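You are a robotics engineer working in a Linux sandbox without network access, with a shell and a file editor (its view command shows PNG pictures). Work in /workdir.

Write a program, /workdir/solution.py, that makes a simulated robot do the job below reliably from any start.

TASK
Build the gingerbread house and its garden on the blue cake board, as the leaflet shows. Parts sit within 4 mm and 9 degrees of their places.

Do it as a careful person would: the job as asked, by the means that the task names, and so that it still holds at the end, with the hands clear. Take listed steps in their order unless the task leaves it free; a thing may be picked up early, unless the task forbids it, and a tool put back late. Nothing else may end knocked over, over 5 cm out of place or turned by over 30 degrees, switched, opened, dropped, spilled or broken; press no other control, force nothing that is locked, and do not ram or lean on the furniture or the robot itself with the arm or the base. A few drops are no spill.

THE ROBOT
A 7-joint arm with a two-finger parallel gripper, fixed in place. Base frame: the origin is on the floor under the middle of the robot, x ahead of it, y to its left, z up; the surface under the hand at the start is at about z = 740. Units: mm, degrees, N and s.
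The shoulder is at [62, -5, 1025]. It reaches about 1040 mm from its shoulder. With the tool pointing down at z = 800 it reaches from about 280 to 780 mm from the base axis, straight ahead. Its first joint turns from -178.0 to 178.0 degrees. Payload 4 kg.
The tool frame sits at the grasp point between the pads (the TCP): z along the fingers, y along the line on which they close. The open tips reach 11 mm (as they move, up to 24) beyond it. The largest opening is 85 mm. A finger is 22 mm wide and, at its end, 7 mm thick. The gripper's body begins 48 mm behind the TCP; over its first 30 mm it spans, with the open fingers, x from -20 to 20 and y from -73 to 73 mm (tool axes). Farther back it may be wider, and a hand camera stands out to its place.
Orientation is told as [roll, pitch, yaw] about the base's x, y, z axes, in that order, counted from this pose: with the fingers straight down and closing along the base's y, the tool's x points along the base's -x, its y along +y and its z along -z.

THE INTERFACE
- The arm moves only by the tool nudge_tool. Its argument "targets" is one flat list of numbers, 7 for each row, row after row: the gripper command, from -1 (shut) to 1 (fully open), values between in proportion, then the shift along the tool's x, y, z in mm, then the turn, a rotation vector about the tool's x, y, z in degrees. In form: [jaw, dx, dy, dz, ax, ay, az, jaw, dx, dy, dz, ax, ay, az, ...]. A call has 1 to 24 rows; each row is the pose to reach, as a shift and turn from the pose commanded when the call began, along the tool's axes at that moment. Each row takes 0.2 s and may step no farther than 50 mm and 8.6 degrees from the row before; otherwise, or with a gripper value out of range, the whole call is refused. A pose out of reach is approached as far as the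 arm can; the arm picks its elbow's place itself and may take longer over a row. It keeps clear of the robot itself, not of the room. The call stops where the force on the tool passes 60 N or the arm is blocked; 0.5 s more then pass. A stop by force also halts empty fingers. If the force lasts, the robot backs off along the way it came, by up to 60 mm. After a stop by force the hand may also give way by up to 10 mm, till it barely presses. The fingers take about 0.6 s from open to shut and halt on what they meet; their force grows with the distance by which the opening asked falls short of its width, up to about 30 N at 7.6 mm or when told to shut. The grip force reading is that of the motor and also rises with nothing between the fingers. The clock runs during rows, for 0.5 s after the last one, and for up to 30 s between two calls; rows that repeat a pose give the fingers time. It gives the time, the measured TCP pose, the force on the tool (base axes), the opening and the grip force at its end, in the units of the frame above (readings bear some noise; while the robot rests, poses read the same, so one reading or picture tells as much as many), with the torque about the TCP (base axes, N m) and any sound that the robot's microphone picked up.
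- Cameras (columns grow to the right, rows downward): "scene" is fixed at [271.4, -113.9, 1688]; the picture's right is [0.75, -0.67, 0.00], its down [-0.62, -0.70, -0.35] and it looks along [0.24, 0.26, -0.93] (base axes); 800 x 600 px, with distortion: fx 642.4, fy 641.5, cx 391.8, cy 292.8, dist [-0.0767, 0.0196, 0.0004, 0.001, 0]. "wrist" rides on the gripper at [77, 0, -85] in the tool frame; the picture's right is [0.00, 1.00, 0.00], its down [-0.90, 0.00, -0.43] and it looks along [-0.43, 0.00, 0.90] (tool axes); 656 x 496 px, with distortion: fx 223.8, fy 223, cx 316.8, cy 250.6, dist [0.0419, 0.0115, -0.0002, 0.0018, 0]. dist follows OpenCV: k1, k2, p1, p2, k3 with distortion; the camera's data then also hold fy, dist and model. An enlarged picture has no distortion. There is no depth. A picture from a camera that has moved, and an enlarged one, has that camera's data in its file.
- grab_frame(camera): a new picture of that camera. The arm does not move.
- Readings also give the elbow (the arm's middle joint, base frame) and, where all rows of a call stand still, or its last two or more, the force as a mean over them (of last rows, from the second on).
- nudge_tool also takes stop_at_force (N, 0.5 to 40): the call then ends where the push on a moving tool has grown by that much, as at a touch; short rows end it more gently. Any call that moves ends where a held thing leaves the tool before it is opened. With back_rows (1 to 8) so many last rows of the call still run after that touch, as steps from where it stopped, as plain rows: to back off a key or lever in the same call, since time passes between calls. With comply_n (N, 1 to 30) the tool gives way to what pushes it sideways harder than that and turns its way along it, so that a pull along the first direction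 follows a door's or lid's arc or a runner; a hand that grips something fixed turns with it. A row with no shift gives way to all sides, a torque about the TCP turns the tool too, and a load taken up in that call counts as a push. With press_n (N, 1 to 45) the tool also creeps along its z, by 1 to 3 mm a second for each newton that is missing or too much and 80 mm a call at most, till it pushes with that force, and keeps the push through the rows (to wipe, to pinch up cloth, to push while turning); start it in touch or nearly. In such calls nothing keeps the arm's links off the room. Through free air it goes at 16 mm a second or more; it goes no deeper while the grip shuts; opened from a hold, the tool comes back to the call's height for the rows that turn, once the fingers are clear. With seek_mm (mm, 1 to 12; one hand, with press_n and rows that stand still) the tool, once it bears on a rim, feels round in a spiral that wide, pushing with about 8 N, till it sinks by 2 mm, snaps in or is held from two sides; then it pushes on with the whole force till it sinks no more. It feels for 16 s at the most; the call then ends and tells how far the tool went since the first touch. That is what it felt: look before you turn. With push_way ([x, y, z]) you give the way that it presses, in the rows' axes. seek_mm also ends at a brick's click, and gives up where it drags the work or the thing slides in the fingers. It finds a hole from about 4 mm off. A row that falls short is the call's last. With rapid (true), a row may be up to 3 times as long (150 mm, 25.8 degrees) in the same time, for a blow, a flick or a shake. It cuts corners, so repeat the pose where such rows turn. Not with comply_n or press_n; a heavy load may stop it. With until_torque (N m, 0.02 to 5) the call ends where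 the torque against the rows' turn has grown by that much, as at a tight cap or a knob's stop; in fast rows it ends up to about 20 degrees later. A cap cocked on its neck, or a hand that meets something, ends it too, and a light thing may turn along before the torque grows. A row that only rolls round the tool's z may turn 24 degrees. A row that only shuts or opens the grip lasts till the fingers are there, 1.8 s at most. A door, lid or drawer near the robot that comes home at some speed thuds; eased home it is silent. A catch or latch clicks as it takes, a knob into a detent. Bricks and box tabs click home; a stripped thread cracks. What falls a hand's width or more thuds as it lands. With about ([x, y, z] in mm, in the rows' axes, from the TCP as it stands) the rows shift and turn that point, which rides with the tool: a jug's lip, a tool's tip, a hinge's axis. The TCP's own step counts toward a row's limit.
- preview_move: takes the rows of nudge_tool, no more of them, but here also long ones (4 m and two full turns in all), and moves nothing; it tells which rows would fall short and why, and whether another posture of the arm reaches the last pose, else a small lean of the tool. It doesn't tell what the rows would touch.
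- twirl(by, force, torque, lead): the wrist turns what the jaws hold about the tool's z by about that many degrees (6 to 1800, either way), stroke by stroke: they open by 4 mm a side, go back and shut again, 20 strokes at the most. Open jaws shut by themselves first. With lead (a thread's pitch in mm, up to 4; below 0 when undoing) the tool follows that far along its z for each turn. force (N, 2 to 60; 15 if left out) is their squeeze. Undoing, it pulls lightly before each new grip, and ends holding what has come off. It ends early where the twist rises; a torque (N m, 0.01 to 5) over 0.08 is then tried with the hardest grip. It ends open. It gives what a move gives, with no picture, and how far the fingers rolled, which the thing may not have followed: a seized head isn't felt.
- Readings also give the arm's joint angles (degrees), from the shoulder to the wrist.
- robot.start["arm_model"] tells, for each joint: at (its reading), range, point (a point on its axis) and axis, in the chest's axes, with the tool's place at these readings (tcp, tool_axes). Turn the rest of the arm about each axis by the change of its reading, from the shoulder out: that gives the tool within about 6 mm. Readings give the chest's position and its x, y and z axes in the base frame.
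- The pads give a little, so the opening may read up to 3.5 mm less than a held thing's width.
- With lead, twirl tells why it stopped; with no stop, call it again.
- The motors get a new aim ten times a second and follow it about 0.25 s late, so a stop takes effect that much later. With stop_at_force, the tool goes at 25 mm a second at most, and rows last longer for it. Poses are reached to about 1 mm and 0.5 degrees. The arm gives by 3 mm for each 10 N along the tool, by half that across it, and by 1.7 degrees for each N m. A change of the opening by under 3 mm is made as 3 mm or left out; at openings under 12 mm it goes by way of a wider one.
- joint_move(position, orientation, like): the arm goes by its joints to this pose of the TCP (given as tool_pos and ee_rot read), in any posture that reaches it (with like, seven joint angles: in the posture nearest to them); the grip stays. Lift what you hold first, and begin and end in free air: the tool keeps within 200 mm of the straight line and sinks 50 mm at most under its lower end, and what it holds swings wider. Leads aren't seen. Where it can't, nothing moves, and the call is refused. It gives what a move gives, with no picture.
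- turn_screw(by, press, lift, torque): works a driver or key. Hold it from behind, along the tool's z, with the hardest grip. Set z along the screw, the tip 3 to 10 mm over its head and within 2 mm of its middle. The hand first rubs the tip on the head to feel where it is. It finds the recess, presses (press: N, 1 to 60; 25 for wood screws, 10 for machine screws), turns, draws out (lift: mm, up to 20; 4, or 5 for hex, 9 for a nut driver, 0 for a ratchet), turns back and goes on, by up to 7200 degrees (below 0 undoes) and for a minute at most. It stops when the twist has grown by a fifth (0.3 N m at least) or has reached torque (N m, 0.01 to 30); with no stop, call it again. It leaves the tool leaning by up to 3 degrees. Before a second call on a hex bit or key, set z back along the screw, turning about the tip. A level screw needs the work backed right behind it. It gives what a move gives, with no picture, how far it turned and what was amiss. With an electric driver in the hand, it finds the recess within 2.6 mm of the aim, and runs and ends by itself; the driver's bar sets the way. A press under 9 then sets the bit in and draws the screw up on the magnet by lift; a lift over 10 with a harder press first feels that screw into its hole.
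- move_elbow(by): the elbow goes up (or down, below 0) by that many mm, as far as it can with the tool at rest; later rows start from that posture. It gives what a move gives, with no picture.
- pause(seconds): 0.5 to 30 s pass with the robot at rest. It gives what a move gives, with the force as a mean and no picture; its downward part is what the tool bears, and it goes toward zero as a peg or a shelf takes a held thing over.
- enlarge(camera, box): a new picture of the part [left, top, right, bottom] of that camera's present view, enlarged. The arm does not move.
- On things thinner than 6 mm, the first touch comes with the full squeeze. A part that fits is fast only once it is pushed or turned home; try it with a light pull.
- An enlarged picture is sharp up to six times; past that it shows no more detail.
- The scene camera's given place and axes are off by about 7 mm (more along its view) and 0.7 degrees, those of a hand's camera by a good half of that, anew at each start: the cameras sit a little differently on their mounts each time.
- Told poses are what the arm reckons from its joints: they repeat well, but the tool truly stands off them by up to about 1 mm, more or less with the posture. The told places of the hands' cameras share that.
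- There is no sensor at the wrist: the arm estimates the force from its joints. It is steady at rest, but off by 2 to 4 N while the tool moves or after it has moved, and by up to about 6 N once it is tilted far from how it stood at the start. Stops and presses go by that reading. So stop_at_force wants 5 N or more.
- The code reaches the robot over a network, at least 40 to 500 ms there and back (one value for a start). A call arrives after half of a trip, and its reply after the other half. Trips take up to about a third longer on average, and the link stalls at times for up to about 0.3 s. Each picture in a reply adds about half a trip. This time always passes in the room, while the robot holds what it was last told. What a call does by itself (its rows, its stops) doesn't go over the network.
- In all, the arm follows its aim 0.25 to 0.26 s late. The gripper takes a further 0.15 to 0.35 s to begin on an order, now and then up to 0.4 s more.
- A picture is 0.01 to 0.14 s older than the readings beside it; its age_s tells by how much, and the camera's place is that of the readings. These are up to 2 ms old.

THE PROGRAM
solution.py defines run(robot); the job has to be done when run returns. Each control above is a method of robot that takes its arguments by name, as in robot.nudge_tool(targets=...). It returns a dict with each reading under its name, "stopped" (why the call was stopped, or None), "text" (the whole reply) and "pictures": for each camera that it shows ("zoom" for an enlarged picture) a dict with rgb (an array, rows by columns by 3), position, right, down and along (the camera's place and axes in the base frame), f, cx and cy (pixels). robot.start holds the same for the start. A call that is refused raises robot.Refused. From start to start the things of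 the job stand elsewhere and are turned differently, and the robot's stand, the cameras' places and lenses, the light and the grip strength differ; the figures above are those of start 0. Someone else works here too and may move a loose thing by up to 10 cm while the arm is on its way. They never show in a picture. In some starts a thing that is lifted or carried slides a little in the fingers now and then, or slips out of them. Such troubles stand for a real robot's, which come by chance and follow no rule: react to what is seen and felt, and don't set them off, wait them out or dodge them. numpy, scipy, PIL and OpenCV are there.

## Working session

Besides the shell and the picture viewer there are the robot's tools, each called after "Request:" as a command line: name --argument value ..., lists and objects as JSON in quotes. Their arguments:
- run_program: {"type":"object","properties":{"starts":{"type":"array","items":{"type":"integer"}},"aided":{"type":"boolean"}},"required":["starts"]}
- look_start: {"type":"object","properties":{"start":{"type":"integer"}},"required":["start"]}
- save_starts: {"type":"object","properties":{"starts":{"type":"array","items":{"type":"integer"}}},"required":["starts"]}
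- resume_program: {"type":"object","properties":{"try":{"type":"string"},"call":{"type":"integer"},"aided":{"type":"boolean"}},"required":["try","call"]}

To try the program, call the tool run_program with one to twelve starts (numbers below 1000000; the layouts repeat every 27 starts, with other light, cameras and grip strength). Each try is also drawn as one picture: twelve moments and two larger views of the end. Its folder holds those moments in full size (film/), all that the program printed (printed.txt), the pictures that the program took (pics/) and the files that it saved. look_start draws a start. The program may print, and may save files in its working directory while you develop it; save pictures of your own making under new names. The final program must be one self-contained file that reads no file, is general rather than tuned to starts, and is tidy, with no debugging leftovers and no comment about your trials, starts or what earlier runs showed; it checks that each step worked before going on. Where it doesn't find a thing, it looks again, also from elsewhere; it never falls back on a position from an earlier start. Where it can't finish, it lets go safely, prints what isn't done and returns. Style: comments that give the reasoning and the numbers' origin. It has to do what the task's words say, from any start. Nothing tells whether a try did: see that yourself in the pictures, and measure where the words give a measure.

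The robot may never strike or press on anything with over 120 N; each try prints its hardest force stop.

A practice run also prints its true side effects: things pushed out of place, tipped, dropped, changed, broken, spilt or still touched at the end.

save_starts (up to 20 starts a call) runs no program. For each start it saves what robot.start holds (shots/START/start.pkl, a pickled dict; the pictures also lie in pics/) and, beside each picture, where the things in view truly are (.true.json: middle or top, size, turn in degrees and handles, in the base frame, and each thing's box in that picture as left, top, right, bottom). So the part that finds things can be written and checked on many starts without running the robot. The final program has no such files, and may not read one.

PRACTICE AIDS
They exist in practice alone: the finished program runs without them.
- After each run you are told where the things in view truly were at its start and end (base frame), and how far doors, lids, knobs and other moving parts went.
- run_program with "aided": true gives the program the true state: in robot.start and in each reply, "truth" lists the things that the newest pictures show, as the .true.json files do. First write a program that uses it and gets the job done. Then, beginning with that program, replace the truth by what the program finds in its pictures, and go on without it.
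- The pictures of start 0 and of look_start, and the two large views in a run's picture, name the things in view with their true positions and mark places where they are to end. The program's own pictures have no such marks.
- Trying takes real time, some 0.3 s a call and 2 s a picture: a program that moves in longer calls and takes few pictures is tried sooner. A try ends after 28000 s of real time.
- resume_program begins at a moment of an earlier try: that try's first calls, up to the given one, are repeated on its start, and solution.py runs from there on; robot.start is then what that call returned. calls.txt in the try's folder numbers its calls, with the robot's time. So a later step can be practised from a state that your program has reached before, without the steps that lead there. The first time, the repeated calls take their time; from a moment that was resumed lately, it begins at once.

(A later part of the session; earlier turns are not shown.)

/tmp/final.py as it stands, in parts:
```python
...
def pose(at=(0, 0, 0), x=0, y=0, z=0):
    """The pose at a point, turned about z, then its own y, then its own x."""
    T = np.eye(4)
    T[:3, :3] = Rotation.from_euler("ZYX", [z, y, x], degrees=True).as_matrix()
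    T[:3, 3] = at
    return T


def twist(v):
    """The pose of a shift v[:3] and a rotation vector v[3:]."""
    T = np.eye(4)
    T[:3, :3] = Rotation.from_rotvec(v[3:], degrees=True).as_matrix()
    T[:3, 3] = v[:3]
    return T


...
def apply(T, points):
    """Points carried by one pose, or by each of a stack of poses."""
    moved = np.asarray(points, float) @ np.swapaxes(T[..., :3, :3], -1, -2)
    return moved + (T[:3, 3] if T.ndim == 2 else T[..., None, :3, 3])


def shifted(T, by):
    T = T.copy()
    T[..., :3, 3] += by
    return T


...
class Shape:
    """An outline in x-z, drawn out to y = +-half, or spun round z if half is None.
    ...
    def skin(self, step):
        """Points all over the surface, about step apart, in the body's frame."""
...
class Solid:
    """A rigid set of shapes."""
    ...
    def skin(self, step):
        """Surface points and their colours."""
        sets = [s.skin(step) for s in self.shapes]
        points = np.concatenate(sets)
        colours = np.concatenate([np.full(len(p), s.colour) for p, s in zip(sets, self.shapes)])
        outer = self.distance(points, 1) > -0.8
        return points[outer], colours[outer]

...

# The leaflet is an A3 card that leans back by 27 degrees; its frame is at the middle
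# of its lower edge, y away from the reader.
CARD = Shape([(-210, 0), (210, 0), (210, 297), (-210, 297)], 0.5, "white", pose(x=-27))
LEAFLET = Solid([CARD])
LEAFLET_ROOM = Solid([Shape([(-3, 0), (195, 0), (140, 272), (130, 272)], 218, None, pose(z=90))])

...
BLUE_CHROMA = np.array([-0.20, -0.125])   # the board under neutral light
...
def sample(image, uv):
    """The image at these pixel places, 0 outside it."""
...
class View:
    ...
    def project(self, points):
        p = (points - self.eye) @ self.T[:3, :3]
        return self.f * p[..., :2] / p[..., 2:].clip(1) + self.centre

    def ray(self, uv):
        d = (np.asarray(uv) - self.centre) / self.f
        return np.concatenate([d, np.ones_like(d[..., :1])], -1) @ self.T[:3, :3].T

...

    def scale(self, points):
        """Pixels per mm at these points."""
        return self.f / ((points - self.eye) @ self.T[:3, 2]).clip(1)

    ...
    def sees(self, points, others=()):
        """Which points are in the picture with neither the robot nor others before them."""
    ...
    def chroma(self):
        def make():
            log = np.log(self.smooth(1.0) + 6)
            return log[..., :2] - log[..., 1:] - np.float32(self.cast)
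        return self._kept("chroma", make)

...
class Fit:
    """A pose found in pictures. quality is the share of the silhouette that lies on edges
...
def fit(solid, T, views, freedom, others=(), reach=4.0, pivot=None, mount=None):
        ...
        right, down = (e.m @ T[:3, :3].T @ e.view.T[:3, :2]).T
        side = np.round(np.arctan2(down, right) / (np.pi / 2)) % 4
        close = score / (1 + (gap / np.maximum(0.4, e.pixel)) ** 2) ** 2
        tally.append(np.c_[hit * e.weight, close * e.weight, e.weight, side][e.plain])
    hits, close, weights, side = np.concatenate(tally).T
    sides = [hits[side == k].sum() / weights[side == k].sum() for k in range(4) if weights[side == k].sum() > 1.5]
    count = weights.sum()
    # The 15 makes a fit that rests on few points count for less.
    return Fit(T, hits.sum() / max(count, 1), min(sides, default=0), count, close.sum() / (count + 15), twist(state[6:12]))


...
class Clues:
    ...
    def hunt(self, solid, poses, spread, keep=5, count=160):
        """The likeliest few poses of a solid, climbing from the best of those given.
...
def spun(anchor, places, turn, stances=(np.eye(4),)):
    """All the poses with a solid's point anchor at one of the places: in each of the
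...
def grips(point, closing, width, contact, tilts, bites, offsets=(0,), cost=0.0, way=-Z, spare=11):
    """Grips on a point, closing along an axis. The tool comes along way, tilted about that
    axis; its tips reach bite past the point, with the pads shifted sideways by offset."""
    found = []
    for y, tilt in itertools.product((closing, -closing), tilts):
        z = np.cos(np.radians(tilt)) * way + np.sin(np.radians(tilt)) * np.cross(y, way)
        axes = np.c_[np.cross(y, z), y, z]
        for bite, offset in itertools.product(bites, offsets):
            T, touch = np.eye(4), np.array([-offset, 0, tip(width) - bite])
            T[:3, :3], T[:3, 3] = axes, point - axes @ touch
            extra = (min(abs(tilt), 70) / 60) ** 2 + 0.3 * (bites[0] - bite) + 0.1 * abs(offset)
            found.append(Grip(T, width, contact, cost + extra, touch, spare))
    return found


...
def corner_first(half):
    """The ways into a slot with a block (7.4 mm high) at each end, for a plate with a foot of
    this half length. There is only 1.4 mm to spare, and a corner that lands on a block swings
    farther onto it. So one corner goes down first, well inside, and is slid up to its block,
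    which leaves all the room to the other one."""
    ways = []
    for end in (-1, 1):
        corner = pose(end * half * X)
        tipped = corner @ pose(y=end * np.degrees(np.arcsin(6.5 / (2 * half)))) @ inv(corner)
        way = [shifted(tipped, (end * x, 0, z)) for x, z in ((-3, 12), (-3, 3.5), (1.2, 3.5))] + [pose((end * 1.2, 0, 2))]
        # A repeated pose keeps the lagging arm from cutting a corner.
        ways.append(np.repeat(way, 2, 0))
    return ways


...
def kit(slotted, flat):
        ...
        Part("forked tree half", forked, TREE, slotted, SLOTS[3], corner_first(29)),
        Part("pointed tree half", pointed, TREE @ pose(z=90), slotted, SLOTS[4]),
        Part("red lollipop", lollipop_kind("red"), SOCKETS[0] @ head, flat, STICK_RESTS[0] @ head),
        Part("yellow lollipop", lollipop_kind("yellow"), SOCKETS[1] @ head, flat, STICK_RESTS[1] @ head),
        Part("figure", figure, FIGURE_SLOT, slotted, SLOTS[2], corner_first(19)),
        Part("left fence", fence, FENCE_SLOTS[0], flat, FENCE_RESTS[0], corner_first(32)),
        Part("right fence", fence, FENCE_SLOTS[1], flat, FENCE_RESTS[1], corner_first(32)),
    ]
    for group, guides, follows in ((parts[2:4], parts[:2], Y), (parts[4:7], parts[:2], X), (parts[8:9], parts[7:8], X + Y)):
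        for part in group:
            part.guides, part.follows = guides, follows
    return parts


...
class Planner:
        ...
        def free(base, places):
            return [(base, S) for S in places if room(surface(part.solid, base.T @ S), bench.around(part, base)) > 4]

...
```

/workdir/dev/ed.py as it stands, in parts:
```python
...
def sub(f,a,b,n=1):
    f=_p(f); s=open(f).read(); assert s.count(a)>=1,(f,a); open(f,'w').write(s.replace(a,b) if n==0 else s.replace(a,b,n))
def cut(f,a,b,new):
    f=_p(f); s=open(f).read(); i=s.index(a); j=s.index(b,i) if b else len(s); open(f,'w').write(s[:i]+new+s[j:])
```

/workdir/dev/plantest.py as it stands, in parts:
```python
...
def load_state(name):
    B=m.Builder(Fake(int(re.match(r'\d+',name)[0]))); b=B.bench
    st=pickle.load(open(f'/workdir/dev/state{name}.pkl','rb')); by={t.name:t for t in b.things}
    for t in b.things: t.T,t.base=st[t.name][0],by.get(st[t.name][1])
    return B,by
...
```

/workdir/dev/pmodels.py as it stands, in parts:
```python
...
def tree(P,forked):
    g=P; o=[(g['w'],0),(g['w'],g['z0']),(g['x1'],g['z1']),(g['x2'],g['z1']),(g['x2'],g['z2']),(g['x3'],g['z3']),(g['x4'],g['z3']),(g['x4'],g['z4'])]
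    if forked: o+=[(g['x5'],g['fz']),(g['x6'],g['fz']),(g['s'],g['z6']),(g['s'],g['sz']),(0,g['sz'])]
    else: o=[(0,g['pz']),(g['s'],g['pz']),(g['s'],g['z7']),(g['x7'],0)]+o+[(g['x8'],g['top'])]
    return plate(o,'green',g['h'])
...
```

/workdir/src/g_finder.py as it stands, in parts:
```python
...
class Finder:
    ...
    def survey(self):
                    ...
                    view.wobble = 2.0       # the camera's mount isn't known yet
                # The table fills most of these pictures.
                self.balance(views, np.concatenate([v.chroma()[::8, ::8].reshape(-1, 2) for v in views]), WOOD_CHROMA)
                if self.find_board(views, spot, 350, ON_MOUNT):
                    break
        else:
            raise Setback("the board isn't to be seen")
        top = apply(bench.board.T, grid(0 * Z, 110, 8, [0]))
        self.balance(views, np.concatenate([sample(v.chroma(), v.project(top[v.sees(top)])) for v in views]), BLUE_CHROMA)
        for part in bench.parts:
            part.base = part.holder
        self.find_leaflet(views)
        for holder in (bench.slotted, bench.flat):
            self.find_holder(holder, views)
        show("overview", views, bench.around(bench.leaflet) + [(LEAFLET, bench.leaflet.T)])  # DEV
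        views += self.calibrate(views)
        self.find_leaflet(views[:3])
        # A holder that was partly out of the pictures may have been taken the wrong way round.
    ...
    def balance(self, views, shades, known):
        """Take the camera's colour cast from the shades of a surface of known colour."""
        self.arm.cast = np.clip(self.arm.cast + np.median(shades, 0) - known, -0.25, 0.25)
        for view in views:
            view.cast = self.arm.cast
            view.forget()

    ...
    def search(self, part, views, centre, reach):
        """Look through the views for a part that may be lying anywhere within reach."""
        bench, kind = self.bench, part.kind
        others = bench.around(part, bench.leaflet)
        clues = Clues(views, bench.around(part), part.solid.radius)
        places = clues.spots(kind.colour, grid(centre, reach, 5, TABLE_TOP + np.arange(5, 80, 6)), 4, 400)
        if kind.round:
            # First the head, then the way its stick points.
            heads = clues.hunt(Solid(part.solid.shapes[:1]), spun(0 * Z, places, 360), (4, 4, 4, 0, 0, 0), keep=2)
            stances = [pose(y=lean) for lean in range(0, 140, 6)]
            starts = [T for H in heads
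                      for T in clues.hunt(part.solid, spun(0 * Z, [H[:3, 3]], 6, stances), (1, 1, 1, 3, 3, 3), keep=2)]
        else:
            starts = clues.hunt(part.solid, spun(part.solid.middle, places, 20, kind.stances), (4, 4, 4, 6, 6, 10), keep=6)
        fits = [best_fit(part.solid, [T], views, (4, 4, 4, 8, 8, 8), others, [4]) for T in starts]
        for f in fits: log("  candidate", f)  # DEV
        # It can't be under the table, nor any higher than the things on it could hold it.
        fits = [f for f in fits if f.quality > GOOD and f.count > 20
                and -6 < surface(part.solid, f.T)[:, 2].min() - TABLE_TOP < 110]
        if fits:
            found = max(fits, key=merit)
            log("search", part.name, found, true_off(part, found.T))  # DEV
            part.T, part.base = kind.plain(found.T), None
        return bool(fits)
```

```bash
cd /workdir && python - <<'E'
import sys; sys.path.insert(0,'/workdir/dev')
from ed import *
sub('b_models.py','''# The leaflet is an A3 card that leans back by 27 degrees; its frame is at the middle
# of its lower edge, y away from the reader.
CARD = Shape([(-210, 0), (210, 0), (210, 297), (-210, 297)], 0.5, "white", pose(x=-27))
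LEAFLET = Solid([CARD])
LEAFLET_ROOM = Solid(''','''# The room that the leaflet takes up: an A3 card that leans back by 27 degrees on its stand.
# Its frame is at the middle of its lower edge, y away from the reader.
LEAFLET = Solid(''')
sub('f_bench.py','LEAFLET_ROOM','LEAFLET')
cut('c_vision.py','    def ray(self, uv):','    def scale(self, points):','')
sub('c_vision.py','''    return Fit(T, hits.sum() / max(count, 1), min(sides, default=0), count, close.sum() / (count + 15), twist(state[6:12]))''','''    support = close.sum() / (count + 15)
    return Fit(T, hits.sum() / max(count, 1), min(sides, default=0), count, support, twist(state[6:12]))''')
sub('e_parts.py','''        way = [shifted(tipped, (end * x, 0, z)) for x, z in ((-3, 12), (-3, 3.5), (1.2, 3.5))] + [pose((end * 1.2, 0, 2))]
''','''        way = [shifted(tipped, (end * x, 0, z)) for x, z in ((-3, 12), (-3, 3.5), (1.2, 3.5))]
        way.append(pose((end * 1.2, 0, 2)))
''')
sub('e_parts.py','''    for group, guides, follows in ((parts[2:4], parts[:2], Y), (parts[4:7], parts[:2], X), (parts[8:9], parts[7:8], X + Y)):
''','''    gables, sides, tops, tree = parts[:2], parts[2:4], parts[4:7], parts[7:9]
    for group, guides, follows in ((sides, gables, Y), (tops, gables, X), (tree[1:], tree[:1], X + Y)):
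''')
sub('g_finder.py','''        self.balance(views, np.concatenate([sample(v.chroma(), v.project(top[v.sees(top)])) for v in views]), BLUE_CHROMA)
''','''        shades = [sample(v.chroma(), v.project(top[v.sees(top)])) for v in views]
        self.balance(views, np.concatenate(shades), BLUE_CHROMA)
''')
sub('g_finder.py','''            starts = clues.hunt(part.solid, spun(part.solid.middle, places, 20, kind.stances), (4, 4, 4, 6, 6, 10), keep=6)
''','''            poses = spun(part.solid.middle, places, 20, kind.stances)
            starts = clues.hunt(part.solid, poses, (4, 4, 4, 6, 6, 10), keep=6)
''')
sub('h_planner.py','''        found = []
        for x in (10, 70, -45):
            if len(found) < 6:
                places = spun(part.solid.middle * [1, 1, 0], [x * X], 45, kind.stances[1:] if kind.flat else kind.stances)
                found += free(bench.flat, [shifted(S, -apply(S, part.solid.skin(2)[0])[:, 2].min() * Z) for S in places])
''','''        found, skin = [], part.solid.skin(2)[0]
        stances = kind.stances[1:] if kind.flat else kind.stances
        for x in (10, 70, -45):
            if len(found) < 6:
                places = spun(part.solid.middle * [1, 1, 0], [x * X], 45, stances)
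                found += free(bench.flat, [shifted(S, -apply(S, skin)[:, 2].min() * Z) for S in places])
''')
E
python build.py final /tmp/final.py; python build.py; python dev/unused.py /tmp/final.py; grep -n "\.ray(\|on_level" src/*.py dev/*.py replay.py | head
```

```text
unused def run 2253
2261 lines
```

Request:
run_program --starts '[81,99,102,106,107]' --aided true

```text
start 81: the program ran to its end; ended at 790 s after 375 calls; force stops 0; side effects: none; picture: runs/039_start81/film.png
truly, at the start (base frame, mm): blue cake board middle [528.0, 159.0, 754.0], turned -86.0 degrees; gingerbread window gable middle [572.0, 387.0, 803.0], turned -90.0 degrees; gingerbread door gable middle [617.0, 387.0, 803.0], turned -90.0 degrees; gingerbread side piece middle [347.0, 389.0, 781.0], turned -90.0 degrees; gingerbread side piece middle [392.0, 389.0, 781.0], turned -90.0 degrees; gingerbread roof piece middle [428.0, -68.0, 762.0], turned 0.0 degrees; gingerbread roof piece middle [520.0, -68.0, 762.0], turned 0.0 degrees; gingerbread chimney middle [655.0, -58.0, 751.0], turned 106.0 degrees; forked tree half middle [482.0, 388.0, 783.0], turned -90.0 degrees; pointed tree half middle [527.0, 388.0, 793.0], turned -90.0 degrees; gingerbread figure middle [437.0, 388.0, 783.0], turned -90.0 degrees; red lollipop middle [582.0, -94.0, 758.0], turned -14.0 degrees; yellow lollipop middle [599.0, -23.0, 784.0], turned -90.0 degrees; gingerbread fence middle [323.0, -68.0, 766.0], turned -90.0 degrees; gingerbread fence middle [365.0, -68.0, 766.0], turned -90.0 degrees; flat holder middle [463.0, -68.0, 752.0], turned -90.0 degrees
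truly, at the end (base frame, mm): blue cake board middle [528.0, 159.0, 754.0], turned -86.0 degrees; gingerbread window gable middle [619.0, 165.0, 807.0], turned 94.0 degrees; gingerbread door gable middle [541.0, 159.0, 807.0], turned -86.0 degrees; gingerbread roof piece middle [577.0, 199.0, 847.0], turned -86.0 degrees; gingerbread roof piece middle [583.0, 125.0, 847.0], turned 94.0 degrees; gingerbread chimney middle [580.0, 162.0, 875.0], turned 94.0 degrees; forked tree half middle [490.0, 243.0, 787.0], turned -86.0 degrees; pointed tree half middle [490.0, 243.0, 797.0], turned -176.0 degrees; gingerbread figure middle [504.0, 74.0, 787.0], turned -86.0 degrees; red lollipop middle [466.0, 178.0, 788.0], turned 145.0 degrees; yellow lollipop middle [470.0, 132.0, 788.0], turned -99.0 degrees; gingerbread fence middle [425.0, 222.0, 770.0], turned 94.0 degrees; gingerbread fence middle [435.0, 79.0, 770.0], turned 94.0 degrees; slotted holder middle [482.0, 388.0, 749.0], turned -90.0 degrees; dolly peg middle [350.0, 501.0, 747.0], turned -85.0 degrees
left roof: it has slipped out of the fingers
left roof: it isn't to be seen
left roof: it isn't to be seen
left roof: it isn't to be seen
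All parts are in their places.

start 99: the program ran to its end; ended at 672 s after 287 calls; force stops 0; side effects: none; picture: runs/039_start99/film.png
truly, at the start (base frame, mm): blue cake board middle [460.0, 249.0, 754.0], turned -91.0 degrees; gingerbread window gable middle [578.0, 487.0, 803.0], turned -91.0 degrees; gingerbread door gable middle [623.0, 486.0, 803.0], turned -91.0 degrees; gingerbread side piece middle [353.0, 491.0, 781.0], turned -91.0 degrees; gingerbread side piece middle [398.0, 490.0, 781.0], turned -91.0 degrees; gingerbread roof piece middle [428.0, 32.0, 762.0], turned 0.0 degrees; gingerbread roof piece middle [520.0, 32.0, 762.0], turned 0.0 degrees; gingerbread chimney middle [598.0, 32.0, 768.0], turned -90.0 degrees; forked tree half middle [488.0, 488.0, 783.0], turned -91.0 degrees; pointed tree half middle [533.0, 487.0, 793.0], turned -91.0 degrees; gingerbread figure middle [443.0, 489.0, 783.0], turned -91.0 degrees; red lollipop middle [597.0, -16.0, 784.0], turned -90.0 degrees; yellow lollipop middle [664.0, 111.0, 748.0], turned 60.0 degrees; gingerbread fence middle [323.0, 32.0, 766.0], turned -90.0 degrees; gingerbread fence middle [365.0, 32.0, 766.0], turned -90.0 degrees; flat holder middle [463.0, 32.0, 752.0], turned -90.0 degrees
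truly, at the end (base frame, mm): blue cake board middle [460.0, 249.0, 754.0], turned -91.0 degrees; gingerbread window gable middle [552.0, 247.0, 807.0], turned -91.0 degrees; gingerbread door gable middle [473.0, 249.0, 807.0], turned -92.0 degrees; gingerbread roof piece middle [515.0, 285.0, 847.0], turned -91.0 degrees; gingerbread roof piece middle [512.0, 210.0, 847.0], turned 89.0 degrees; gingerbread chimney middle [512.0, 248.0, 875.0], turned -91.0 degrees; forked tree half middle [431.0, 337.0, 787.0], turned -92.0 degrees; pointed tree half middle [431.0, 337.0, 797.0], turned 178.0 degrees; gingerbread figure middle [428.0, 167.0, 787.0], turned -91.0 degrees; red lollipop middle [403.0, 275.0, 788.0], turned -46.0 degrees; yellow lollipop middle [400.0, 225.0, 788.0], turned -39.0 degrees; gingerbread fence middle [364.0, 323.0, 770.0], turned -92.0 degrees; gingerbread fence middle [361.0, 179.0, 770.0], turned -92.0 degrees
right side piece: it isn't where it was
All parts are in their places.

start 102: the program ran to its end; ended at 714 s after 309 calls; force stops 0; side effects: none; picture: runs/039_start102/film.png
truly, at the start (base frame, mm): blue cake board middle [317.0, 463.0, 754.0], turned -49.0 degrees; gingerbread window gable middle [242.0, 720.0, 803.0], turned -44.0 degrees; gingerbread door gable middle [273.0, 753.0, 803.0], turned -44.0 degrees; gingerbread side piece middle [87.0, 557.0, 781.0], turned -44.0 degrees; gingerbread side piece middle [118.0, 590.0, 781.0], turned -44.0 degrees; gingerbread roof piece middle [492.0, 325.0, 762.0], turned 45.0 degrees; gingerbread roof piece middle [557.0, 390.0, 762.0], turned 45.0 degrees; gingerbread chimney middle [612.0, 446.0, 768.0], turned -45.0 degrees; forked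 tree half middle [180.0, 655.0, 783.0], turned -44.0 degrees; pointed tree half middle [211.0, 688.0, 793.0], turned -44.0 degrees; gingerbread figure middle [149.0, 622.0, 783.0], turned -44.0 degrees; red lollipop middle [645.0, 411.0, 784.0], turned -45.0 degrees; yellow lollipop middle [581.0, 479.0, 784.0], turned -45.0 degrees; gingerbread fence middle [418.0, 251.0, 766.0], turned -45.0 degrees; gingerbread fence middle [448.0, 281.0, 766.0], turned -45.0 degrees; flat holder middle [517.0, 350.0, 752.0], turned -45.0 degrees
truly, at the end (base frame, mm): blue cake board middle [317.0, 463.0, 754.0], turned -49.0 degrees; gingerbread window gable middle [386.0, 523.0, 807.0], turned -48.0 degrees; gingerbread door gable middle [327.0, 472.0, 807.0], turned -49.0 degrees; gingerbread roof piece middle [332.0, 526.0, 847.0], turned 131.0 degrees; gingerbread roof piece middle [381.0, 469.0, 847.0], turned 131.0 degrees; gingerbread chimney middle [357.0, 497.0, 876.0], turned 131.0 degrees; forked tree half middle [236.0, 508.0, 787.0], turned -49.0 degrees; pointed tree half middle [236.0, 509.0, 797.0], turned -139.0 degrees; gingerbread figure middle [349.0, 381.0, 787.0], turned -49.0 degrees; red lollipop middle [258.0, 446.0, 788.0], turned -4.0 degrees; yellow lollipop middle [290.0, 409.0, 788.0], turned 12.0 degrees; gingerbread fence middle [196.0, 453.0, 770.0], turned 131.0 degrees; gingerbread fence middle [291.0, 345.0, 770.0], turned 131.0 degrees
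All parts are in their places.

start 106: the program ran to its end; ended at 526 s after 259 calls; force stops 0; side effects: none; picture: runs/039_start106/film.png
truly, at the start (base frame, mm): blue cake board middle [461.0, 269.0, 754.0], turned 173.0 degrees; gingerbread window gable middle [553.0, 491.0, 803.0], turned -89.0 degrees; gingerbread door gable middle [598.0, 492.0, 803.0], turned -89.0 degrees; gingerbread side piece middle [328.0, 487.0, 781.0], turned -89.0 degrees; gingerbread side piece middle [373.0, 488.0, 781.0], turned -89.0 degrees; gingerbread roof piece middle [421.0, 48.0, 762.0], turned -1.0 degrees; gingerbread roof piece middle [513.0, 45.0, 762.0], turned -1.0 degrees; gingerbread chimney middle [591.0, 44.0, 768.0], turned -91.0 degrees; forked tree half middle [463.0, 490.0, 783.0], turned -89.0 degrees; pointed tree half middle [508.0, 490.0, 793.0], turned -89.0 degrees; gingerbread figure middle [418.0, 489.0, 783.0], turned -89.0 degrees; red lollipop middle [589.0, -4.0, 784.0], turned -91.0 degrees; yellow lollipop middle [593.0, 89.0, 784.0], turned -91.0 degrees; gingerbread fence middle [316.0, 50.0, 766.0], turned -91.0 degrees; gingerbread fence middle [358.0, 49.0, 766.0], turned -91.0 degrees; dolly peg middle [350.0, 601.0, 747.0], turned -85.0 degrees
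truly, at the end (base frame, mm): blue cake board middle [461.0, 269.0, 754.0], turned 173.0 degrees; gingerbread window gable middle [450.0, 180.0, 807.0], turned 173.0 degrees; gingerbread door gable middle [460.0, 257.0, 807.0], turned 173.0 degrees; gingerbread roof piece middle [492.0, 214.0, 847.0], turned -7.0 degrees; gingerbread roof piece middle [418.0, 224.0, 847.0], turned -7.0 degrees; gingerbread chimney middle [455.0, 218.0, 875.0], turned 173.0 degrees; forked tree half middle [552.0, 290.0, 787.0], turned 173.0 degrees; pointed tree half middle [552.0, 291.0, 797.0], turned -97.0 degrees; gingerbread figure middle [383.0, 310.0, 787.0], turned 173.0 degrees; red lollipop middle [493.0, 325.0, 788.0], turned -52.0 degrees; yellow lollipop middle [446.0, 331.0, 788.0], turned -82.0 degrees; gingerbread fence middle [546.0, 357.0, 770.0], turned 173.0 degrees; gingerbread fence middle [403.0, 376.0, 770.0], turned 173.0 degrees; flat holder middle [456.0, 47.0, 752.0], turned -91.0 degrees; peg block middle [330.0, -130.0, 760.0], turned -90.0 degrees; folded t-shirt middle [513.0, -153.0, 771.0], turned -89.0 degrees
All parts are in their places.

start 107: the program ran to its end; ended at 575 s after 258 calls; force stops 0; side effects: none; picture: runs/039_start107/film.png
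truly, at the start (base frame, mm): blue cake board middle [541.0, 258.0, 754.0], turned -84.0 degrees; gingerbread window gable middle [603.0, 488.0, 803.0], turned -90.0 degrees; gingerbread door gable middle [648.0, 488.0, 803.0], turned -90.0 degrees; gingerbread side piece middle [378.0, 488.0, 781.0], turned -90.0 degrees; gingerbread side piece middle [423.0, 488.0, 781.0], turned -90.0 degrees; gingerbread roof piece middle [478.0, 32.0, 762.0], turned 0.0 degrees; gingerbread roof piece middle [570.0, 32.0, 762.0], turned 0.0 degrees; gingerbread chimney middle [648.0, 32.0, 768.0], turned -90.0 degrees; forked tree half middle [513.0, 488.0, 783.0], turned -90.0 degrees; pointed tree half middle [558.0, 488.0, 793.0], turned -90.0 degrees; gingerbread figure middle [468.0, 488.0, 783.0], turned -90.0 degrees; red lollipop middle [647.0, -16.0, 784.0], turned -90.0 degrees; yellow lollipop middle [650.0, 77.0, 784.0], turned -90.0 degrees; gingerbread fence middle [373.0, 32.0, 766.0], turned -90.0 degrees; gingerbread fence middle [415.0, 32.0, 766.0], turned -90.0 degrees; folded t-shirt middle [563.0, -153.0, 771.0], turned -89.0 degrees
truly, at the end (base frame, mm): blue cake board middle [541.0, 258.0, 754.0], turned -84.0 degrees; gingerbread window gable middle [631.0, 268.0, 807.0], turned -84.0 degrees; gingerbread door gable middle [553.0, 259.0, 807.0], turned -84.0 degrees; gingerbread side piece middle [587.0, 308.0, 785.0], turned -174.0 degrees; gingerbread side piece middle [596.0, 221.0, 785.0], turned -174.0 degrees; gingerbread roof piece middle [587.0, 300.0, 847.0], turned 96.0 degrees; gingerbread roof piece middle [595.0, 226.0, 847.0], turned 96.0 degrees; gingerbread chimney middle [592.0, 263.0, 875.0], turned -84.0 degrees; forked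 tree half middle [499.0, 343.0, 787.0], turned -84.0 degrees; pointed tree half middle [499.0, 342.0, 797.0], turned -174.0 degrees; gingerbread figure middle [519.0, 173.0, 787.0], turned -84.0 degrees; red lollipop middle [479.0, 277.0, 788.0], turned -54.0 degrees; yellow lollipop middle [486.0, 228.0, 788.0], turned -114.0 degrees; gingerbread fence middle [435.0, 319.0, 770.0], turned -84.0 degrees; gingerbread fence middle [451.0, 176.0, 770.0], turned -84.0 degrees; peg block middle [380.0, -130.0, 760.0], turned -90.0 degrees
All parts are in their places.
```

```bash
cd /workdir && cp -r src bak/src_039 && python dev/sum.py runs/039_* | cut -c1-200; grep -v "   arm" runs/039_start81/log.txt | grep -n -A48 "plan left roof" | head -90 | cut -c1-170
```

```text
== runs/039_start102 plans 16 end [714/88]
   135 window gable: left 5.55 4.06 TRUE [-0.1  0.4  3. ] tilt 4
   240 left side piece: left 3.62 3.17 TRUE [-0.3  2.3  0. ] tilt 0
   271 left side piece: hold q0.61/0.00 s0.24 n30 [ true-est [-2.5  0.2 -0.1] tilt 0/0 yaw -139.0
== runs/039_start106 plans 14 end [526/77]

== runs/039_start107 plans 14 end [574/76]

== runs/039_start81 plans 17 end [790/133]
   125 window gable: left 6.01 4.18 TRUE [0.7 0.2 3. ] tilt 4
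   289 left roof: hold q0.01/0.00 s0.00 n127  true-est [ 142.8  -75.9 -245.2] tilt 0/37 yaw
   289 SETBACK left roof it has slipped out of the fingers
   316 SETBACK left roof it isn't to be seen
   339 SETBACK left roof it isn't to be seen
   364 SETBACK left roof it isn't to be seen
   403 left roof: hold q0.97/0.84 s0.77 n129  true-est [-0.5 -0.   2.6] tilt 38/39 yaw -86.
   457 plan chimney 16.19 flat holder w 32 tilts 1.31 0.00
   497 plan chimney 7.79 board w 32 tilts 43.61 45.00
   586 plan red lollipop 13.63 board w 20.20 tilts 37.02 55.00
== runs/039_start99 plans 14 end [672/104]
   233 right side piece: left 36.60 5.30 TRUE [0.5 1.3 0. ] tilt 0
   263 SETBACK right side piece it isn't where it was
   504 plan yellow lollipop 10.06 board w 22.20 tilts 25.03 55.00
122:[262/53] plan left roof 1.27 board w 17.70 tilts 0.38 38.00
123-[269/53] confirm left roof q0.97/0.86 s0.75 n152 at [428. -69. 749.] ypr [-0.1 -0.3  0. ]
124-[269/53] take true-est [0.1 1.  0.4] tilt 0/0 yaw 0.0/-0
125-[273/53] pinch 17.70 0.90 17.70 1.30
126-[276/53] pinch 17.70 1.10 17.70 1.40
127-[278/53] pinch 17.70 1.30 17.70 1.60
128-[280/53] pinch 17.70 1.50 17.70 2.00
129-[289/53] MOVED gingerbread roof piece [426.0, -65.0, 762.0] 4.00 0 pic 40
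130-[289/53] hold q0.01/0.00 s0.00 n127 [-0.31  0.02 -0.13  0.12 -1.92 -0.12] true-est [ 142.8  -75.9 -245.2] tilt 0/37 yaw 0.0/-85
131-[289/54] SETBACK left roof it has slipped out of the fingers
132-[303/55] board q0.90/0.80 s0.68 n4379 at [528.3 158.  754. ] ypr [-85.8  -0.   -0. ]
133-[303/55] slotted holder q0.79/0.58 s0.54 n745 at [482.7 387.2 749.9] ypr [-0.5 -0.  -0. ]
134-[303/55] flat holder q0.78/0.63 s0.54 n1037 at [462.9 -69.1 750.1] ypr [-0.2 -0.   0. ]
135-[303/55] confirm window gable q0.94/0.93 s0.82 n286 at [620.1 163.8 753.9] ypr [-85.8  -0.1   0.4]
136-[303/55] confirm door gable q0.73/0.57 s0.53 n372 at [541.9 158.5 754. ] ypr [94.3 -0.  -0.4]
137-[303/56] confirm left side piece q0.90/0.70 s0.78 n106 at [577.2 204.8 753.9] ypr [ 4.3  0.  -0.5]
138-[303/56] confirm right side piece q0.90/0.76 s0.74 n94 at [584.  119.7 753.9] ypr [ 4. -0.  2.]
139-[303/56] confirm right roof q0.88/0.71 s0.62 n536 at [520.1 -69.  749.5] ypr [-0.  -0.   0.3]
140-[303/56] confirm chimney q0.92/0.84 s0.67 n249 at [637.7 -63.7 751. ] ypr [105.5   0.5  90.7]
141-[303/56] confirm forked tree half q0.93/0.70 s0.65 n174 at [482.6 387.2 749.9] ypr [89.4 -0.  -0.3]
142-[303/56] confirm pointed tree half q0.92/0.61 s0.66 n193 at [527.9 386.6 749.9] ypr [88.6 -0.  -0.4]
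143-[303/57] confirm red lollipop q1.00/0.98 s0.83 n232 at [ 578.5 -117.4  762.2] ypr [ 75.7 -79.7   1.2]
144-[303/57] confirm yellow lollipop q0.73/0.55 s0.36 n181 at [601.4 -25.3 806.6] ypr [-0.1  5.1  2.7]
145-[303/57] confirm figure q0.87/0.76 s0.53 n180 at [438.3 387.3 749.1] ypr [88.9  0.  -0.5]
146-[303/57] confirm left fence q0.84/0.61 s0.50 n25 at [323.2 -69.2 750.2] ypr [89.8  0.   0.1]
147-[303/57] confirm right fence q0.95/0.54 s0.74 n104 at [365.2 -68.9 750.2] ypr [89.9 -0.   0.1]
148-[303/58]   candidate q0.00/0.00 s0.01 n1 at [420.8 -72.8 730.3] ypr [ 2.3 -1.6 12.1]
149-[303/58]   candidate q0.59/0.00 s0.24 n139 at [433.  -74.2 731.4] ypr [179.4  33.8  -8.4]
150-[303/58]   candidate q0.35/0.00 s0.18 n256 at [423.1 -71.  741.5] ypr [29.9 13.3 18. ]
151-[303/58]   candidate q0.54/0.32 s0.35 n285 at [425.9 -66.  742.8] ypr [-166.6    4.2  -11.8]
152-[303/58]   candidate q0.26/0.23 s0.14 n588 at [425.8 -63.9 761.4] ypr [167.4  -3.2 -12.5]
153-[303/58]   candidate q0.23/0.04 s0.16 n596 at [417.  -57.8 763. ] ypr [ 4.3 24.5  1. ]
154-[316/60]   candidate q0.44/0.29 s0.16 n60 at [445.7 -27.6 769.5] ypr [113.7   4.7 -14.2]
155-[316/60]   candidate q0.28/0.00 s0.09 n67 at [454.  -36.  766.7] ypr [-95.   -8.5   9.9]
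156-[316/60]   candidate q0.28/0.00 s0.09 n54 at [469.5 -39.3 762.7] ypr [81.4 -7.2 -8.4]
157-[316/60]   candidate q0.27/0.00 s0.10 n69 at [443.4 -17.8 769.1] ypr [-155.1   16.6  -17.3]
158-[316/60]   candidate q0.25/0.00 s0.12 n73 at [485.5 -12.7 777.9] ypr [-42.3   6.4  29.7]
159-[316/60]   candidate q0.34/0.00 s0.13 n33 at [438.1 -32.6 769.8] ypr [ -0.4 -10.4  14. ]
160-[316/60] SETBACK left roof it isn't to be seen
161-[326/61] board q0.89/0.79 s0.68 n4371 at [528.4 158.  754. ] ypr [-85.8  -0.   -0. ]
162-[326/61] slotted holder q0.80/0.59 s0.54 n747 at [482.8 387.4 749.9] ypr [-0.5 -0.  -0. ]
163-[326/61] flat holder q0.80/0.64 s0.55 n1039 at [463.  -68.9 750.1] ypr [-0.2 -0.   0. ]
164-[326/62] confirm window gable q0.94/0.92 s0.82 n279 at [620.2 163.9 754. ] ypr [-85.8  -0.2   0.4]
165-[326/62] confirm door gable q0.74/0.58 s0.54 n370 at [542.  158.5 754. ] ypr [94.3 -0.  -0.4]
166-[326/62] confirm left side piece q0.89/0.67 s0.78 n107 at [577.3 204.8 753.9] ypr [ 4.3  0.  -0.5]
167-[326/62] confirm right side piece q0.90/0.75 s0.75 n94 at [584.5 119.8 753.9] ypr [ 4. -0.  2.]
168-[326/63] confirm right roof q0.90/0.71 s0.66 n593 at [520.1 -69.  750. ] ypr [ 0.1 -0.1  0.8]
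169-[326/63] confirm chimney q0.93/0.85 s0.67 n249 at [637.5 -63.5 751.4] ypr [105.5   0.5  90.7]
170-[326/63] confirm forked tree half q0.89/0.58 s0.65 n176 at [482.7 387.4 749.9] ypr [89.4 -0.1 -0.4]
--
243:[385/79] plan left roof 1.27 board w 17.70 tilts 0.20 38.00
244-[389/79] confirm left roof q0.97/0.88 s0.77 n154 at [425.8 -65.9 748.7] ypr [-176.4    0.2   -0.1]
245-[389/79] take true-est [-0.3 -0.9  0.6] tilt 0/0 yaw 4.0/-176
246-[393/79] pinch 17.70 0.90 17.70 1.90
247-[403/80] hold q0.97/0.84 s0.77 n129 [-0.55 -0.73  0.84 -0.05  0.76 -0.16] true-est [-0.5 -0.   2.6] tilt 38/39 yaw -86.0/94
248-[403/80] board q0.96/0.93 s0.65 n517 at [528.5 158.4 753.9] ypr [-85.8   0.    0. ]
249-[403/80] confirm window gable q1.00/1.00 s0.59 n34 at [619.3 164.4 753.8] ypr [-85.7  -0.1  -0.1]
250-[403/80] confirm door gable q0.70/0.00 s0.42 n38 at [542.1 159.  753.9] ypr [94.3 -0.  -0.3]
251-[406/80] hold q0.96/0.84 s0.74 n122 [-0.59 -0.71  0.83 -0.    0.84 -0.15] true-est [-0.4 -0.8  2.3] tilt 37/38 yaw -86.0/94
252-[406/81] board q0.84/0.72 s0.59 n530 at [528.4 158.4 753.9] ypr [-85.8   0.    0. ]
253-[406/81] confirm window gable q1.00/1.00 s0.62 n36 at [619.2 164.4 753.8] ypr [-85.7  -0.1  -0. ]
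254-[406/81] confirm door gable q0.71/0.00 s0.45 n40 at [542.  158.9 754. ] ypr [94.2 -0.  -0.3]
255-[406/81] off by 0.48 0.20
256-[408/81] seated 0.97 0.20
257-[412/81] MOVED gingerbread roof piece [577.0, 199.0, 847.0] -86.00 38 pic 67
258-[416/82] board q0.92/0.81 s0.64 n756 at [528.5 158.6 754. ] ypr [-85.8  -0.    0. ]
259-[416/82] board q0.94/0.85 s0.53 n191 at [528.2 158.  753.9] ypr [-85.7  -0.   -0. ]
260-[416/83] study left roof q0.89/0.83 s0.64 n340 at [578.1 191.  836. ] ypr [93.8 38.5 -0.4] true-est [-0.5  0.5  1. ] tilt 38/38 yaw -86.0/94
261-[416/83] left 1.35 0.59 TRUE [ 0.6 -0.2 -0.2] tilt 38
262-[416/84] plan right roof 1.24 board w 17.70 tilts 1.32 38.00
263-[423/84] confirm right roof q0.99/0.96 s0.70 n178 at [520.2 -69.4 749.6] ypr [-0.1 -0.2  0.3]
264-[423/84] take true-est [-0.2  1.5 -0.3] tilt 0/0 yaw 0.0/-0
265-[428/84] pinch 17.70 0.90 17.70 1.90
266-[437/84] hold q0.96/0.86 s0.73 n114 [-0.07 -0.26  1.33 -0.46  0.02 -0.27] true-est [ 0.7 -0.   0.7] tilt 38/38 yaw 94.0/94
267-[437/85] board q0.96/0.90 s0.61 n459 at [528.4 157.5 753.9] ypr [-85.7  -0.    0. ]
268-[437/85] confirm window gable q1.00/1.00 s0.26 n12 at [619.3 163.7 753.8] ypr [-85.7  -0.1  -0.1]
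269-[437/85] confirm door gable q0.74/0.00 s0.16 n12 at [542.1 158.1 753.9] ypr [94.4 -0.  -0.3]
270-[439/85] hold q0.96/0.83 s0.73 n111 [-0.13 -0.19  1.35 -0.39  0.08 -0.29] true-est [ 1.3 -0.5 -0.1] tilt 38/38 yaw 94.0/94
271-[439/85] board q0.76/0.67 s0.51 n477 at [528.2 157.3 753.9] ypr [-85.7  -0.    0. ]
272-[439/86] confirm window gable q1.00/1.00 s0.25 n12 at [619.1 163.4 753.8] ypr [-85.7  -0.1  -0.1]
273-[439/86] confirm door gable q0.61/0.00 s0.14 n10 at [541.9 157.9 753.9] ypr [94.4 -0.  -0.2]
274-[439/86] off by 0.75 0.24
275-[442/86] seated 0.36 0.24
276-[445/86] MOVED gingerbread roof piece [583.0, 125.0, 847.0] 94.00 37 pic 72
277-[448/86] board q0.92/0.80 s0.62 n673 at [528.3 157.7 754. ] ypr [-85.7  -0.    0. ]
278-[448/86] board q0.98/0.96 s0.46 n77 at [527.2 157.5 754. ] ypr [-85.3  -0.    0. ]
279-[448/87] study right roof q0.96/0.94 s0.75 n356 at [582.9 131.1 836.1] ypr [ 94.1 -37.5  -0.5] true-est [ 1.8  0.3 -0.3] tilt 37/37 yaw 94.0/94
280-[448/87] left 1.67 0.77 TRUE [ 1.1  0.3 -0.2] tilt 37
281-[457/88] study chimney q0.87/0.70 s0.71 n226 at [637.6 -63.2 750.6] ypr [106.    0.4  88.7] true-est [ 0.2 -0.  -0.1] tilt 90/89 yaw 106.0/106
282-[457/93] plan chimney 16.19 flat holder w 32 tilts 1.31 0.00
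```

```bash
cd /workdir && awk -F'[][/]' '$2>=270 && $2<=289' runs/039_start81/log.txt | cut -c1-190; echo; awk -F'[][/]' '$2>=100 && $2<=126' runs/039_start81/log.txt | cut -c1-200; echo;  awk -F'[][/]' '$2>=108 && $2<=136' runs/039_start102/log.txt | cut -c1-200
```

```text
[272/53]    arm [427.9, -69.2, 784.6] [0.0, 0.4, -149.9] o28.9 g0.1 F[0.5, -0.1, -0.9] q[-12, 34, -2, 120, 2, 26, 39]   [-0.02  0.18 -0.14  0.11  0.12 -0.2 ]
[273/53]    arm [427.6, -69.1, 784.5] [0.0, 0.4, -149.9] o17.7 g1.3 F[0.2, 0.0, -0.7] q[-12, 34, -2, 120, 2, 26, 39]   [-0.23 -0.09 -0.01  0.1   0.11 -0.19]
[273/53] pinch 17.70 0.90 17.70 1.30
[274/53]    arm [427.6, -69.1, 784.5] [0.0, 0.4, -149.9] o29.6 g0.1 F[0.3, -0.1, -0.8] q[-12, 34, -2, 120, 2, 26, 39]   [-0.18 -0.07 -0.01  0.1   0.1  -0.18]
[276/53]    arm [427.6, -69.1, 784.5] [0.0, 0.4, -149.9] o17.7 g1.4 F[0.4, -0.1, -0.8] q[-12, 34, -2, 120, 2, 26, 39]   [-0.14 -0.06 -0.01  0.09  0.09 -0.16]
[276/53] pinch 17.70 1.10 17.70 1.40
[277/53]    arm [427.6, -69.1, 784.5] [0.0, 0.4, -149.9] o29.6 g0.0 F[0.4, -0.2, -0.9] q[-12, 34, -2, 120, 2, 26, 39]   [-0.12 -0.05 -0.01  0.08  0.09 -0.15]
[278/53]    arm [427.6, -69.1, 784.5] [0.0, 0.4, -149.9] o17.7 g1.6 F[0.4, -0.1, -0.9] q[-12, 34, -2, 120, 2, 26, 39]   [-0.09 -0.04 -0.01  0.08  0.08 -0.14]
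[278/53] pinch 17.70 1.30 17.70 1.60
[279/53]    arm [427.6, -69.1, 784.5] [0.0, 0.4, -149.9] o29.6 g0.0 F[0.4, -0.1, -0.9] q[-12, 34, -2, 120, 2, 26, 39]   [-0.07 -0.03 -0.    0.07  0.08 -0.13]
[280/53]    arm [427.6, -69.1, 784.5] [0.0, 0.4, -149.9] o17.7 g2.0 F[0.5, -0.1, -0.9] q[-12, 34, -2, 120, 2, 26, 39]   [-0.06 -0.02 -0.    0.07  0.07 -0.12]
[280/53] pinch 17.70 1.50 17.70 2.00
[284/53]    arm [499.1, 64.5, 909.9] [14.9, -5.6, 174.4] o16.3 g0.1 F[0.3, 0.1, -0.7] q[24, 34, 12, 90, 6, 68, -21]   [ 0.66  0.25  0.1  -0.08  0.04  0.1 ]
[287/53]    arm [577.3, 212.2, 890.1] [21.5, 32.5, 130.9] o16.3 g0.0 F[-0.8, 1.7, -2.3] q[51, 59, 31, 56, 8, 86, -87]   [-0.08 -1.03  0.78 -0.06  0.27 -0.01]
[289/53]    arm [577.2, 212.0, 891.0] [21.4, 32.5, 130.9] o16.3 g0.0 F[-0.6, 2.3, -2.6] q[39, 57, 2, 56, 30, 91, -99]   [ 0.49 -0.27  0.04  0.05  0.25 -0.01]
[289/53] MOVED gingerbread roof piece [426.0, -65.0, 762.0] 4.00 0 pic 40
[289/53] hold q0.01/0.00 s0.00 n127 [-0.31  0.02 -0.13  0.12 -1.92 -0.12] true-est [ 142.8  -75.9 -245.2] tilt 0/37 yaw 0.0/-85
[289/54] SETBACK left roof it has slipped out of the fingers

[102/36]    arm [572.0, 386.8, 896.6] [0.3, -0.1, -90.7] o18.0 g0.0 F[-0.2, -1.1, -0.9] q[27, 56, -29, 50, 24, 79, 40]   [ 0.09 -0.29 -0.47  0.01 -0.1   0.17]
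[102/36] confirm window gable q1.00/0.99 s0.77 n94 at [572.5 386.4 750. ] ypr [89.5 -0.  -0.1]
[102/36] take true-est [ 0.6  0.5 -0. ] tilt 0/0 yaw -90.0/90
[105/36]    arm [572.6, 386.0, 851.4] [0.3, -0.1, -90.7] o18.0 g0.0 F[1.1, 0.0, -1.2] q[26, 58, -28, 54, 25, 73, 40]   [-0.35  0.2  -0.31 -0.22 -0.12  0.23]
[106/36]    arm [572.7, 386.2, 851.2] [0.1, 0.2, -90.6] o6.8 g2.2 F[0.9, -0.4, -1.6] q[26, 58, -28, 54, 25, 73, 40]   [-0.08  0.26 -0.05 -0.01  0.19  0.11]
[106/36] pinch 7.00 0.75 6.80 2.20
[110/36]    arm [619.6, 164.3, 882.8] [-0.1, 0.1, -85.9] o6.8 g1.8 F[1.1, -0.3, -1.4] q[1, 49, -32, 69, 25, 69, 61]   [-0.38  0.26  0.34  0.13 -0.06  0.01]
[111/36]    arm [619.7, 164.4, 883.2] [0.0, 0.1, -85.9] o6.8 g1.8 F[0.3, 0.6, -1.5] q[8, 46, -16, 69, 12, 66, 70]   [-0.21  0.32 -0.13  0.02 -0.05  0.01]
[111/36] hold q1.00/1.00 s0.77 n69 [ 0.55 -0.26  0.26  0.07 -0.13 -0.08] true-est [ 1.5 -0.2  0.2] tilt 0/0 yaw -86.0/94
[111/36] board q0.88/0.83 s0.61 n1360 at [528.3 158.1 753.9] ypr [-85.8  -0.    0. ]
[114/36]    arm [619.3, 164.0, 870.0] [0.0, 0.1, -85.9] o6.8 g0.9 F[-0.3, -0.1, -1.2] q[8, 47, -16, 70, 13, 65, 69]   [-0.21 -0.06  0.31  0.07 -0.03  0.03]
[114/36] hold q1.00/1.00 s0.76 n69 [ 0.56 -0.34  0.29  0.07 -0.12 -0.08] true-est [ 1.   0.4 -0. ] tilt 0/0 yaw -86.0/94
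[114/37] board q0.88/0.82 s0.60 n1410 at [528.1 158.1 754.2] ypr [-85.8  -0.   -0. ]
[114/37] off by 0.45 0.08
[118/37]    arm [619.2, 164.4, 856.3] [0.1, 0.1, -85.7] o6.8 g1.7 F[-0.7, -0.8, 0.9] q[8, 48, -16, 71, 13, 63, 69]   [ 0.16 -0.02 -0.66 -0.03 -0.02 -0.16]
[118/37] seated 0.97 0.17
[119/37]    arm [619.3, 164.2, 855.9] [0.0, 0.1, -85.7] o18.0 g0.1 F[0.2, -1.3, 0.3] q[8, 48, -16, 71, 13, 63, 69]   [-0.08  0.07 -0.13  0.07 -0.01 -0.15]
[121/37]    arm [619.0, 164.0, 900.5] [0.0, 0.1, -85.7] o18.0 g0.1 F[0.3, -0.2, -0.1] q[8, 45, -17, 68, 12, 69, 70]   [-0.16 -0.21  0.3   0.06 -0.01 -0.14]
[121/37] MOVED gingerbread window gable [619.0, 165.0, 810.0] -86.00 4 pic 15
[125/37]    arm [588.6, 97.7, 870.9] [0.2, -19.8, -39.9] o18.0 g0.0 F[0.3, -1.0, -1.1] q[9, 36, -16, 96, 39, 46, 91]   [ 0.17 -0.04 -0.54 -0.23  0.2  -0.09]
[125/38] board q0.90/0.82 s0.60 n1432 at [528.1 158.  754. ] ypr [-85.8  -0.   -0. ]
[125/38] board q0.93/0.82 s0.73 n199 at [527.9 158.2 753.9] ypr [-85.8  -0.   -0. ]
[125/39] study window gable q1.00/1.00 s0.86 n250 at [620.2 160.2 757.6] ypr [94.3  4.2 -0.2] true-est [ 1.   0.6 -0.4] tilt 4/4 yaw -86.0/94
[125/39] left 6.01 4.18 TRUE [0.7 0.2 3. ] tilt 4

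[109/28]    arm [263.6, 700.4, 887.8] [0.5, 30.1, -43.4] o17.6 g0.0 F[1.3, -0.8, -2.0] q[50, 66, -43, 43, 12, 67, 67]   [-0.34  0.32  0.3  -0.1   0.08 -0.04]
[112/28]    arm [263.1, 700.3, 888.3] [0.5, 30.1, -43.4] o17.6 g0.1 F[0.8, 0.4, -2.6] q[62, 60, -1, 44, -30, 69, 84]   [ 0.23 -0.16 -0.04 -0.09  0.07 -0.03]
[112/28] confirm window gable q1.00/1.00 s0.81 n120 at [243.4 720.  749.7] ypr [136.4  -0.   -0.1]
[112/28] take true-est [1.  0.9 0.3] tilt 0/0 yaw -44.0/136
[115/28]    arm [247.5, 716.1, 849.3] [0.4, 30.1, -43.4] o17.6 g0.0 F[1.6, -2.0, -0.3] q[63, 64, -1, 44, -30, 66, 84]   [ 0.39  0.15  0.08 -0.22  0.1  -0.13]
[117/28]    arm [247.5, 716.1, 849.2] [-0.1, 29.8, -43.7] o7.2 g3.4 F[0.6, -1.4, -0.7] q[63, 64, -1, 43, -30, 67, 83]   [ 0.26  0.12  0.15  0.14 -0.21  0.14]
[117/28] pinch 7.00 0.75 7.20 3.40
[121/28]    arm [390.4, 518.4, 881.0] [-0.2, 29.7, -49.4] o6.8 g3.6 F[1.3, 0.8, 1.2] q[42, 49, -1, 71, -32, 64, 103]   [-0.71  0.06  0.09 -0.07 -0.05  0.14]
[121/28] hold q0.99/0.99 s0.63 n87 [-0.45 -0.08 -0.01 -0.04  0.23 -0.1 ] true-est [0.9 0.8 0.4] tilt 0/0 yaw -49.0/131
[121/29] board q0.91/0.82 s0.58 n1275 at [317.7 463.3 753.9] ypr [-49.  -0.   0.]
[123/29]    arm [390.0, 518.9, 868.1] [-0.2, 29.7, -49.4] o6.8 g3.6 F[-0.2, 1.3, 2.5] q[42, 50, -2, 71, -32, 62, 104]   [-0.14 -0.01  0.58 -0.03 -0.07  0.23]
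[123/29] hold q0.99/0.99 s0.65 n87 [-0.45 -0.12  0.01 -0.05  0.24 -0.13] true-est [ 1.3 -0.   0.4] tilt 0/0 yaw -49.0/131
[123/29] board q0.85/0.75 s0.56 n1253 at [317.8 463.  753.9] ypr [-49.  -0.   0.]
[123/29] off by 0.69 0.21
[128/29]    arm [389.6, 519.5, 855.8] [0.0, 30.1, -49.2] o6.8 g3.0 F[0.7, 3.2, 3.2] q[42, 51, -3, 72, -33, 60, 105]   [ 1.9   0.09 -1.   -0.14  0.34  0.02]
[128/29] seated 2.78 0.37
[129/29]    arm [390.3, 518.5, 853.4] [-0.1, 30.1, -49.2] o17.6 g0.1 F[2.3, 0.8, 1.4] q[41, 51, -3, 72, -33, 60, 105]   [-1.53 -0.05  0.76 -0.03  0.32  0.02]
[131/29]    arm [405.5, 501.6, 893.7] [0.0, 30.1, -49.2] o17.6 g0.0 F[2.0, 0.1, -2.0] q[40, 48, 0, 70, -33, 66, 105]   [-0.4   0.33 -0.66 -0.12  0.29  0.02]
[131/29] MOVED gingerbread window gable [386.0, 523.0, 810.0] -49.00 4 pic 18
[135/30]    arm [376.1, 455.9, 870.4] [0.0, -19.8, -19.9] o17.6 g0.1 F[2.6, 2.0, 1.2] q[76, 42, 17, 84, 10, 54, 91]   [-0.29  0.07 -0.06 -0.03  0.2  -0.09]
[135/30] board q0.92/0.82 s0.64 n1511 at [317.8 463.3 754. ] ypr [-49.1   0.    0. ]
[135/30] board q0.88/0.63 s0.58 n241 at [317.  463.6 754. ] ypr [-49.1   0.   -0. ]
[135/31] study window gable q0.97/0.92 s0.77 n260 at [389.9 520.2 757.6] ypr [131.1   4.1  -0.2] true-est [ 1.   0.9 -0.4] tilt 4/4 yaw -49.0/131
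[135/31] left 5.55 4.06 TRUE [-0.1  0.4  3. ] tilt 4
```

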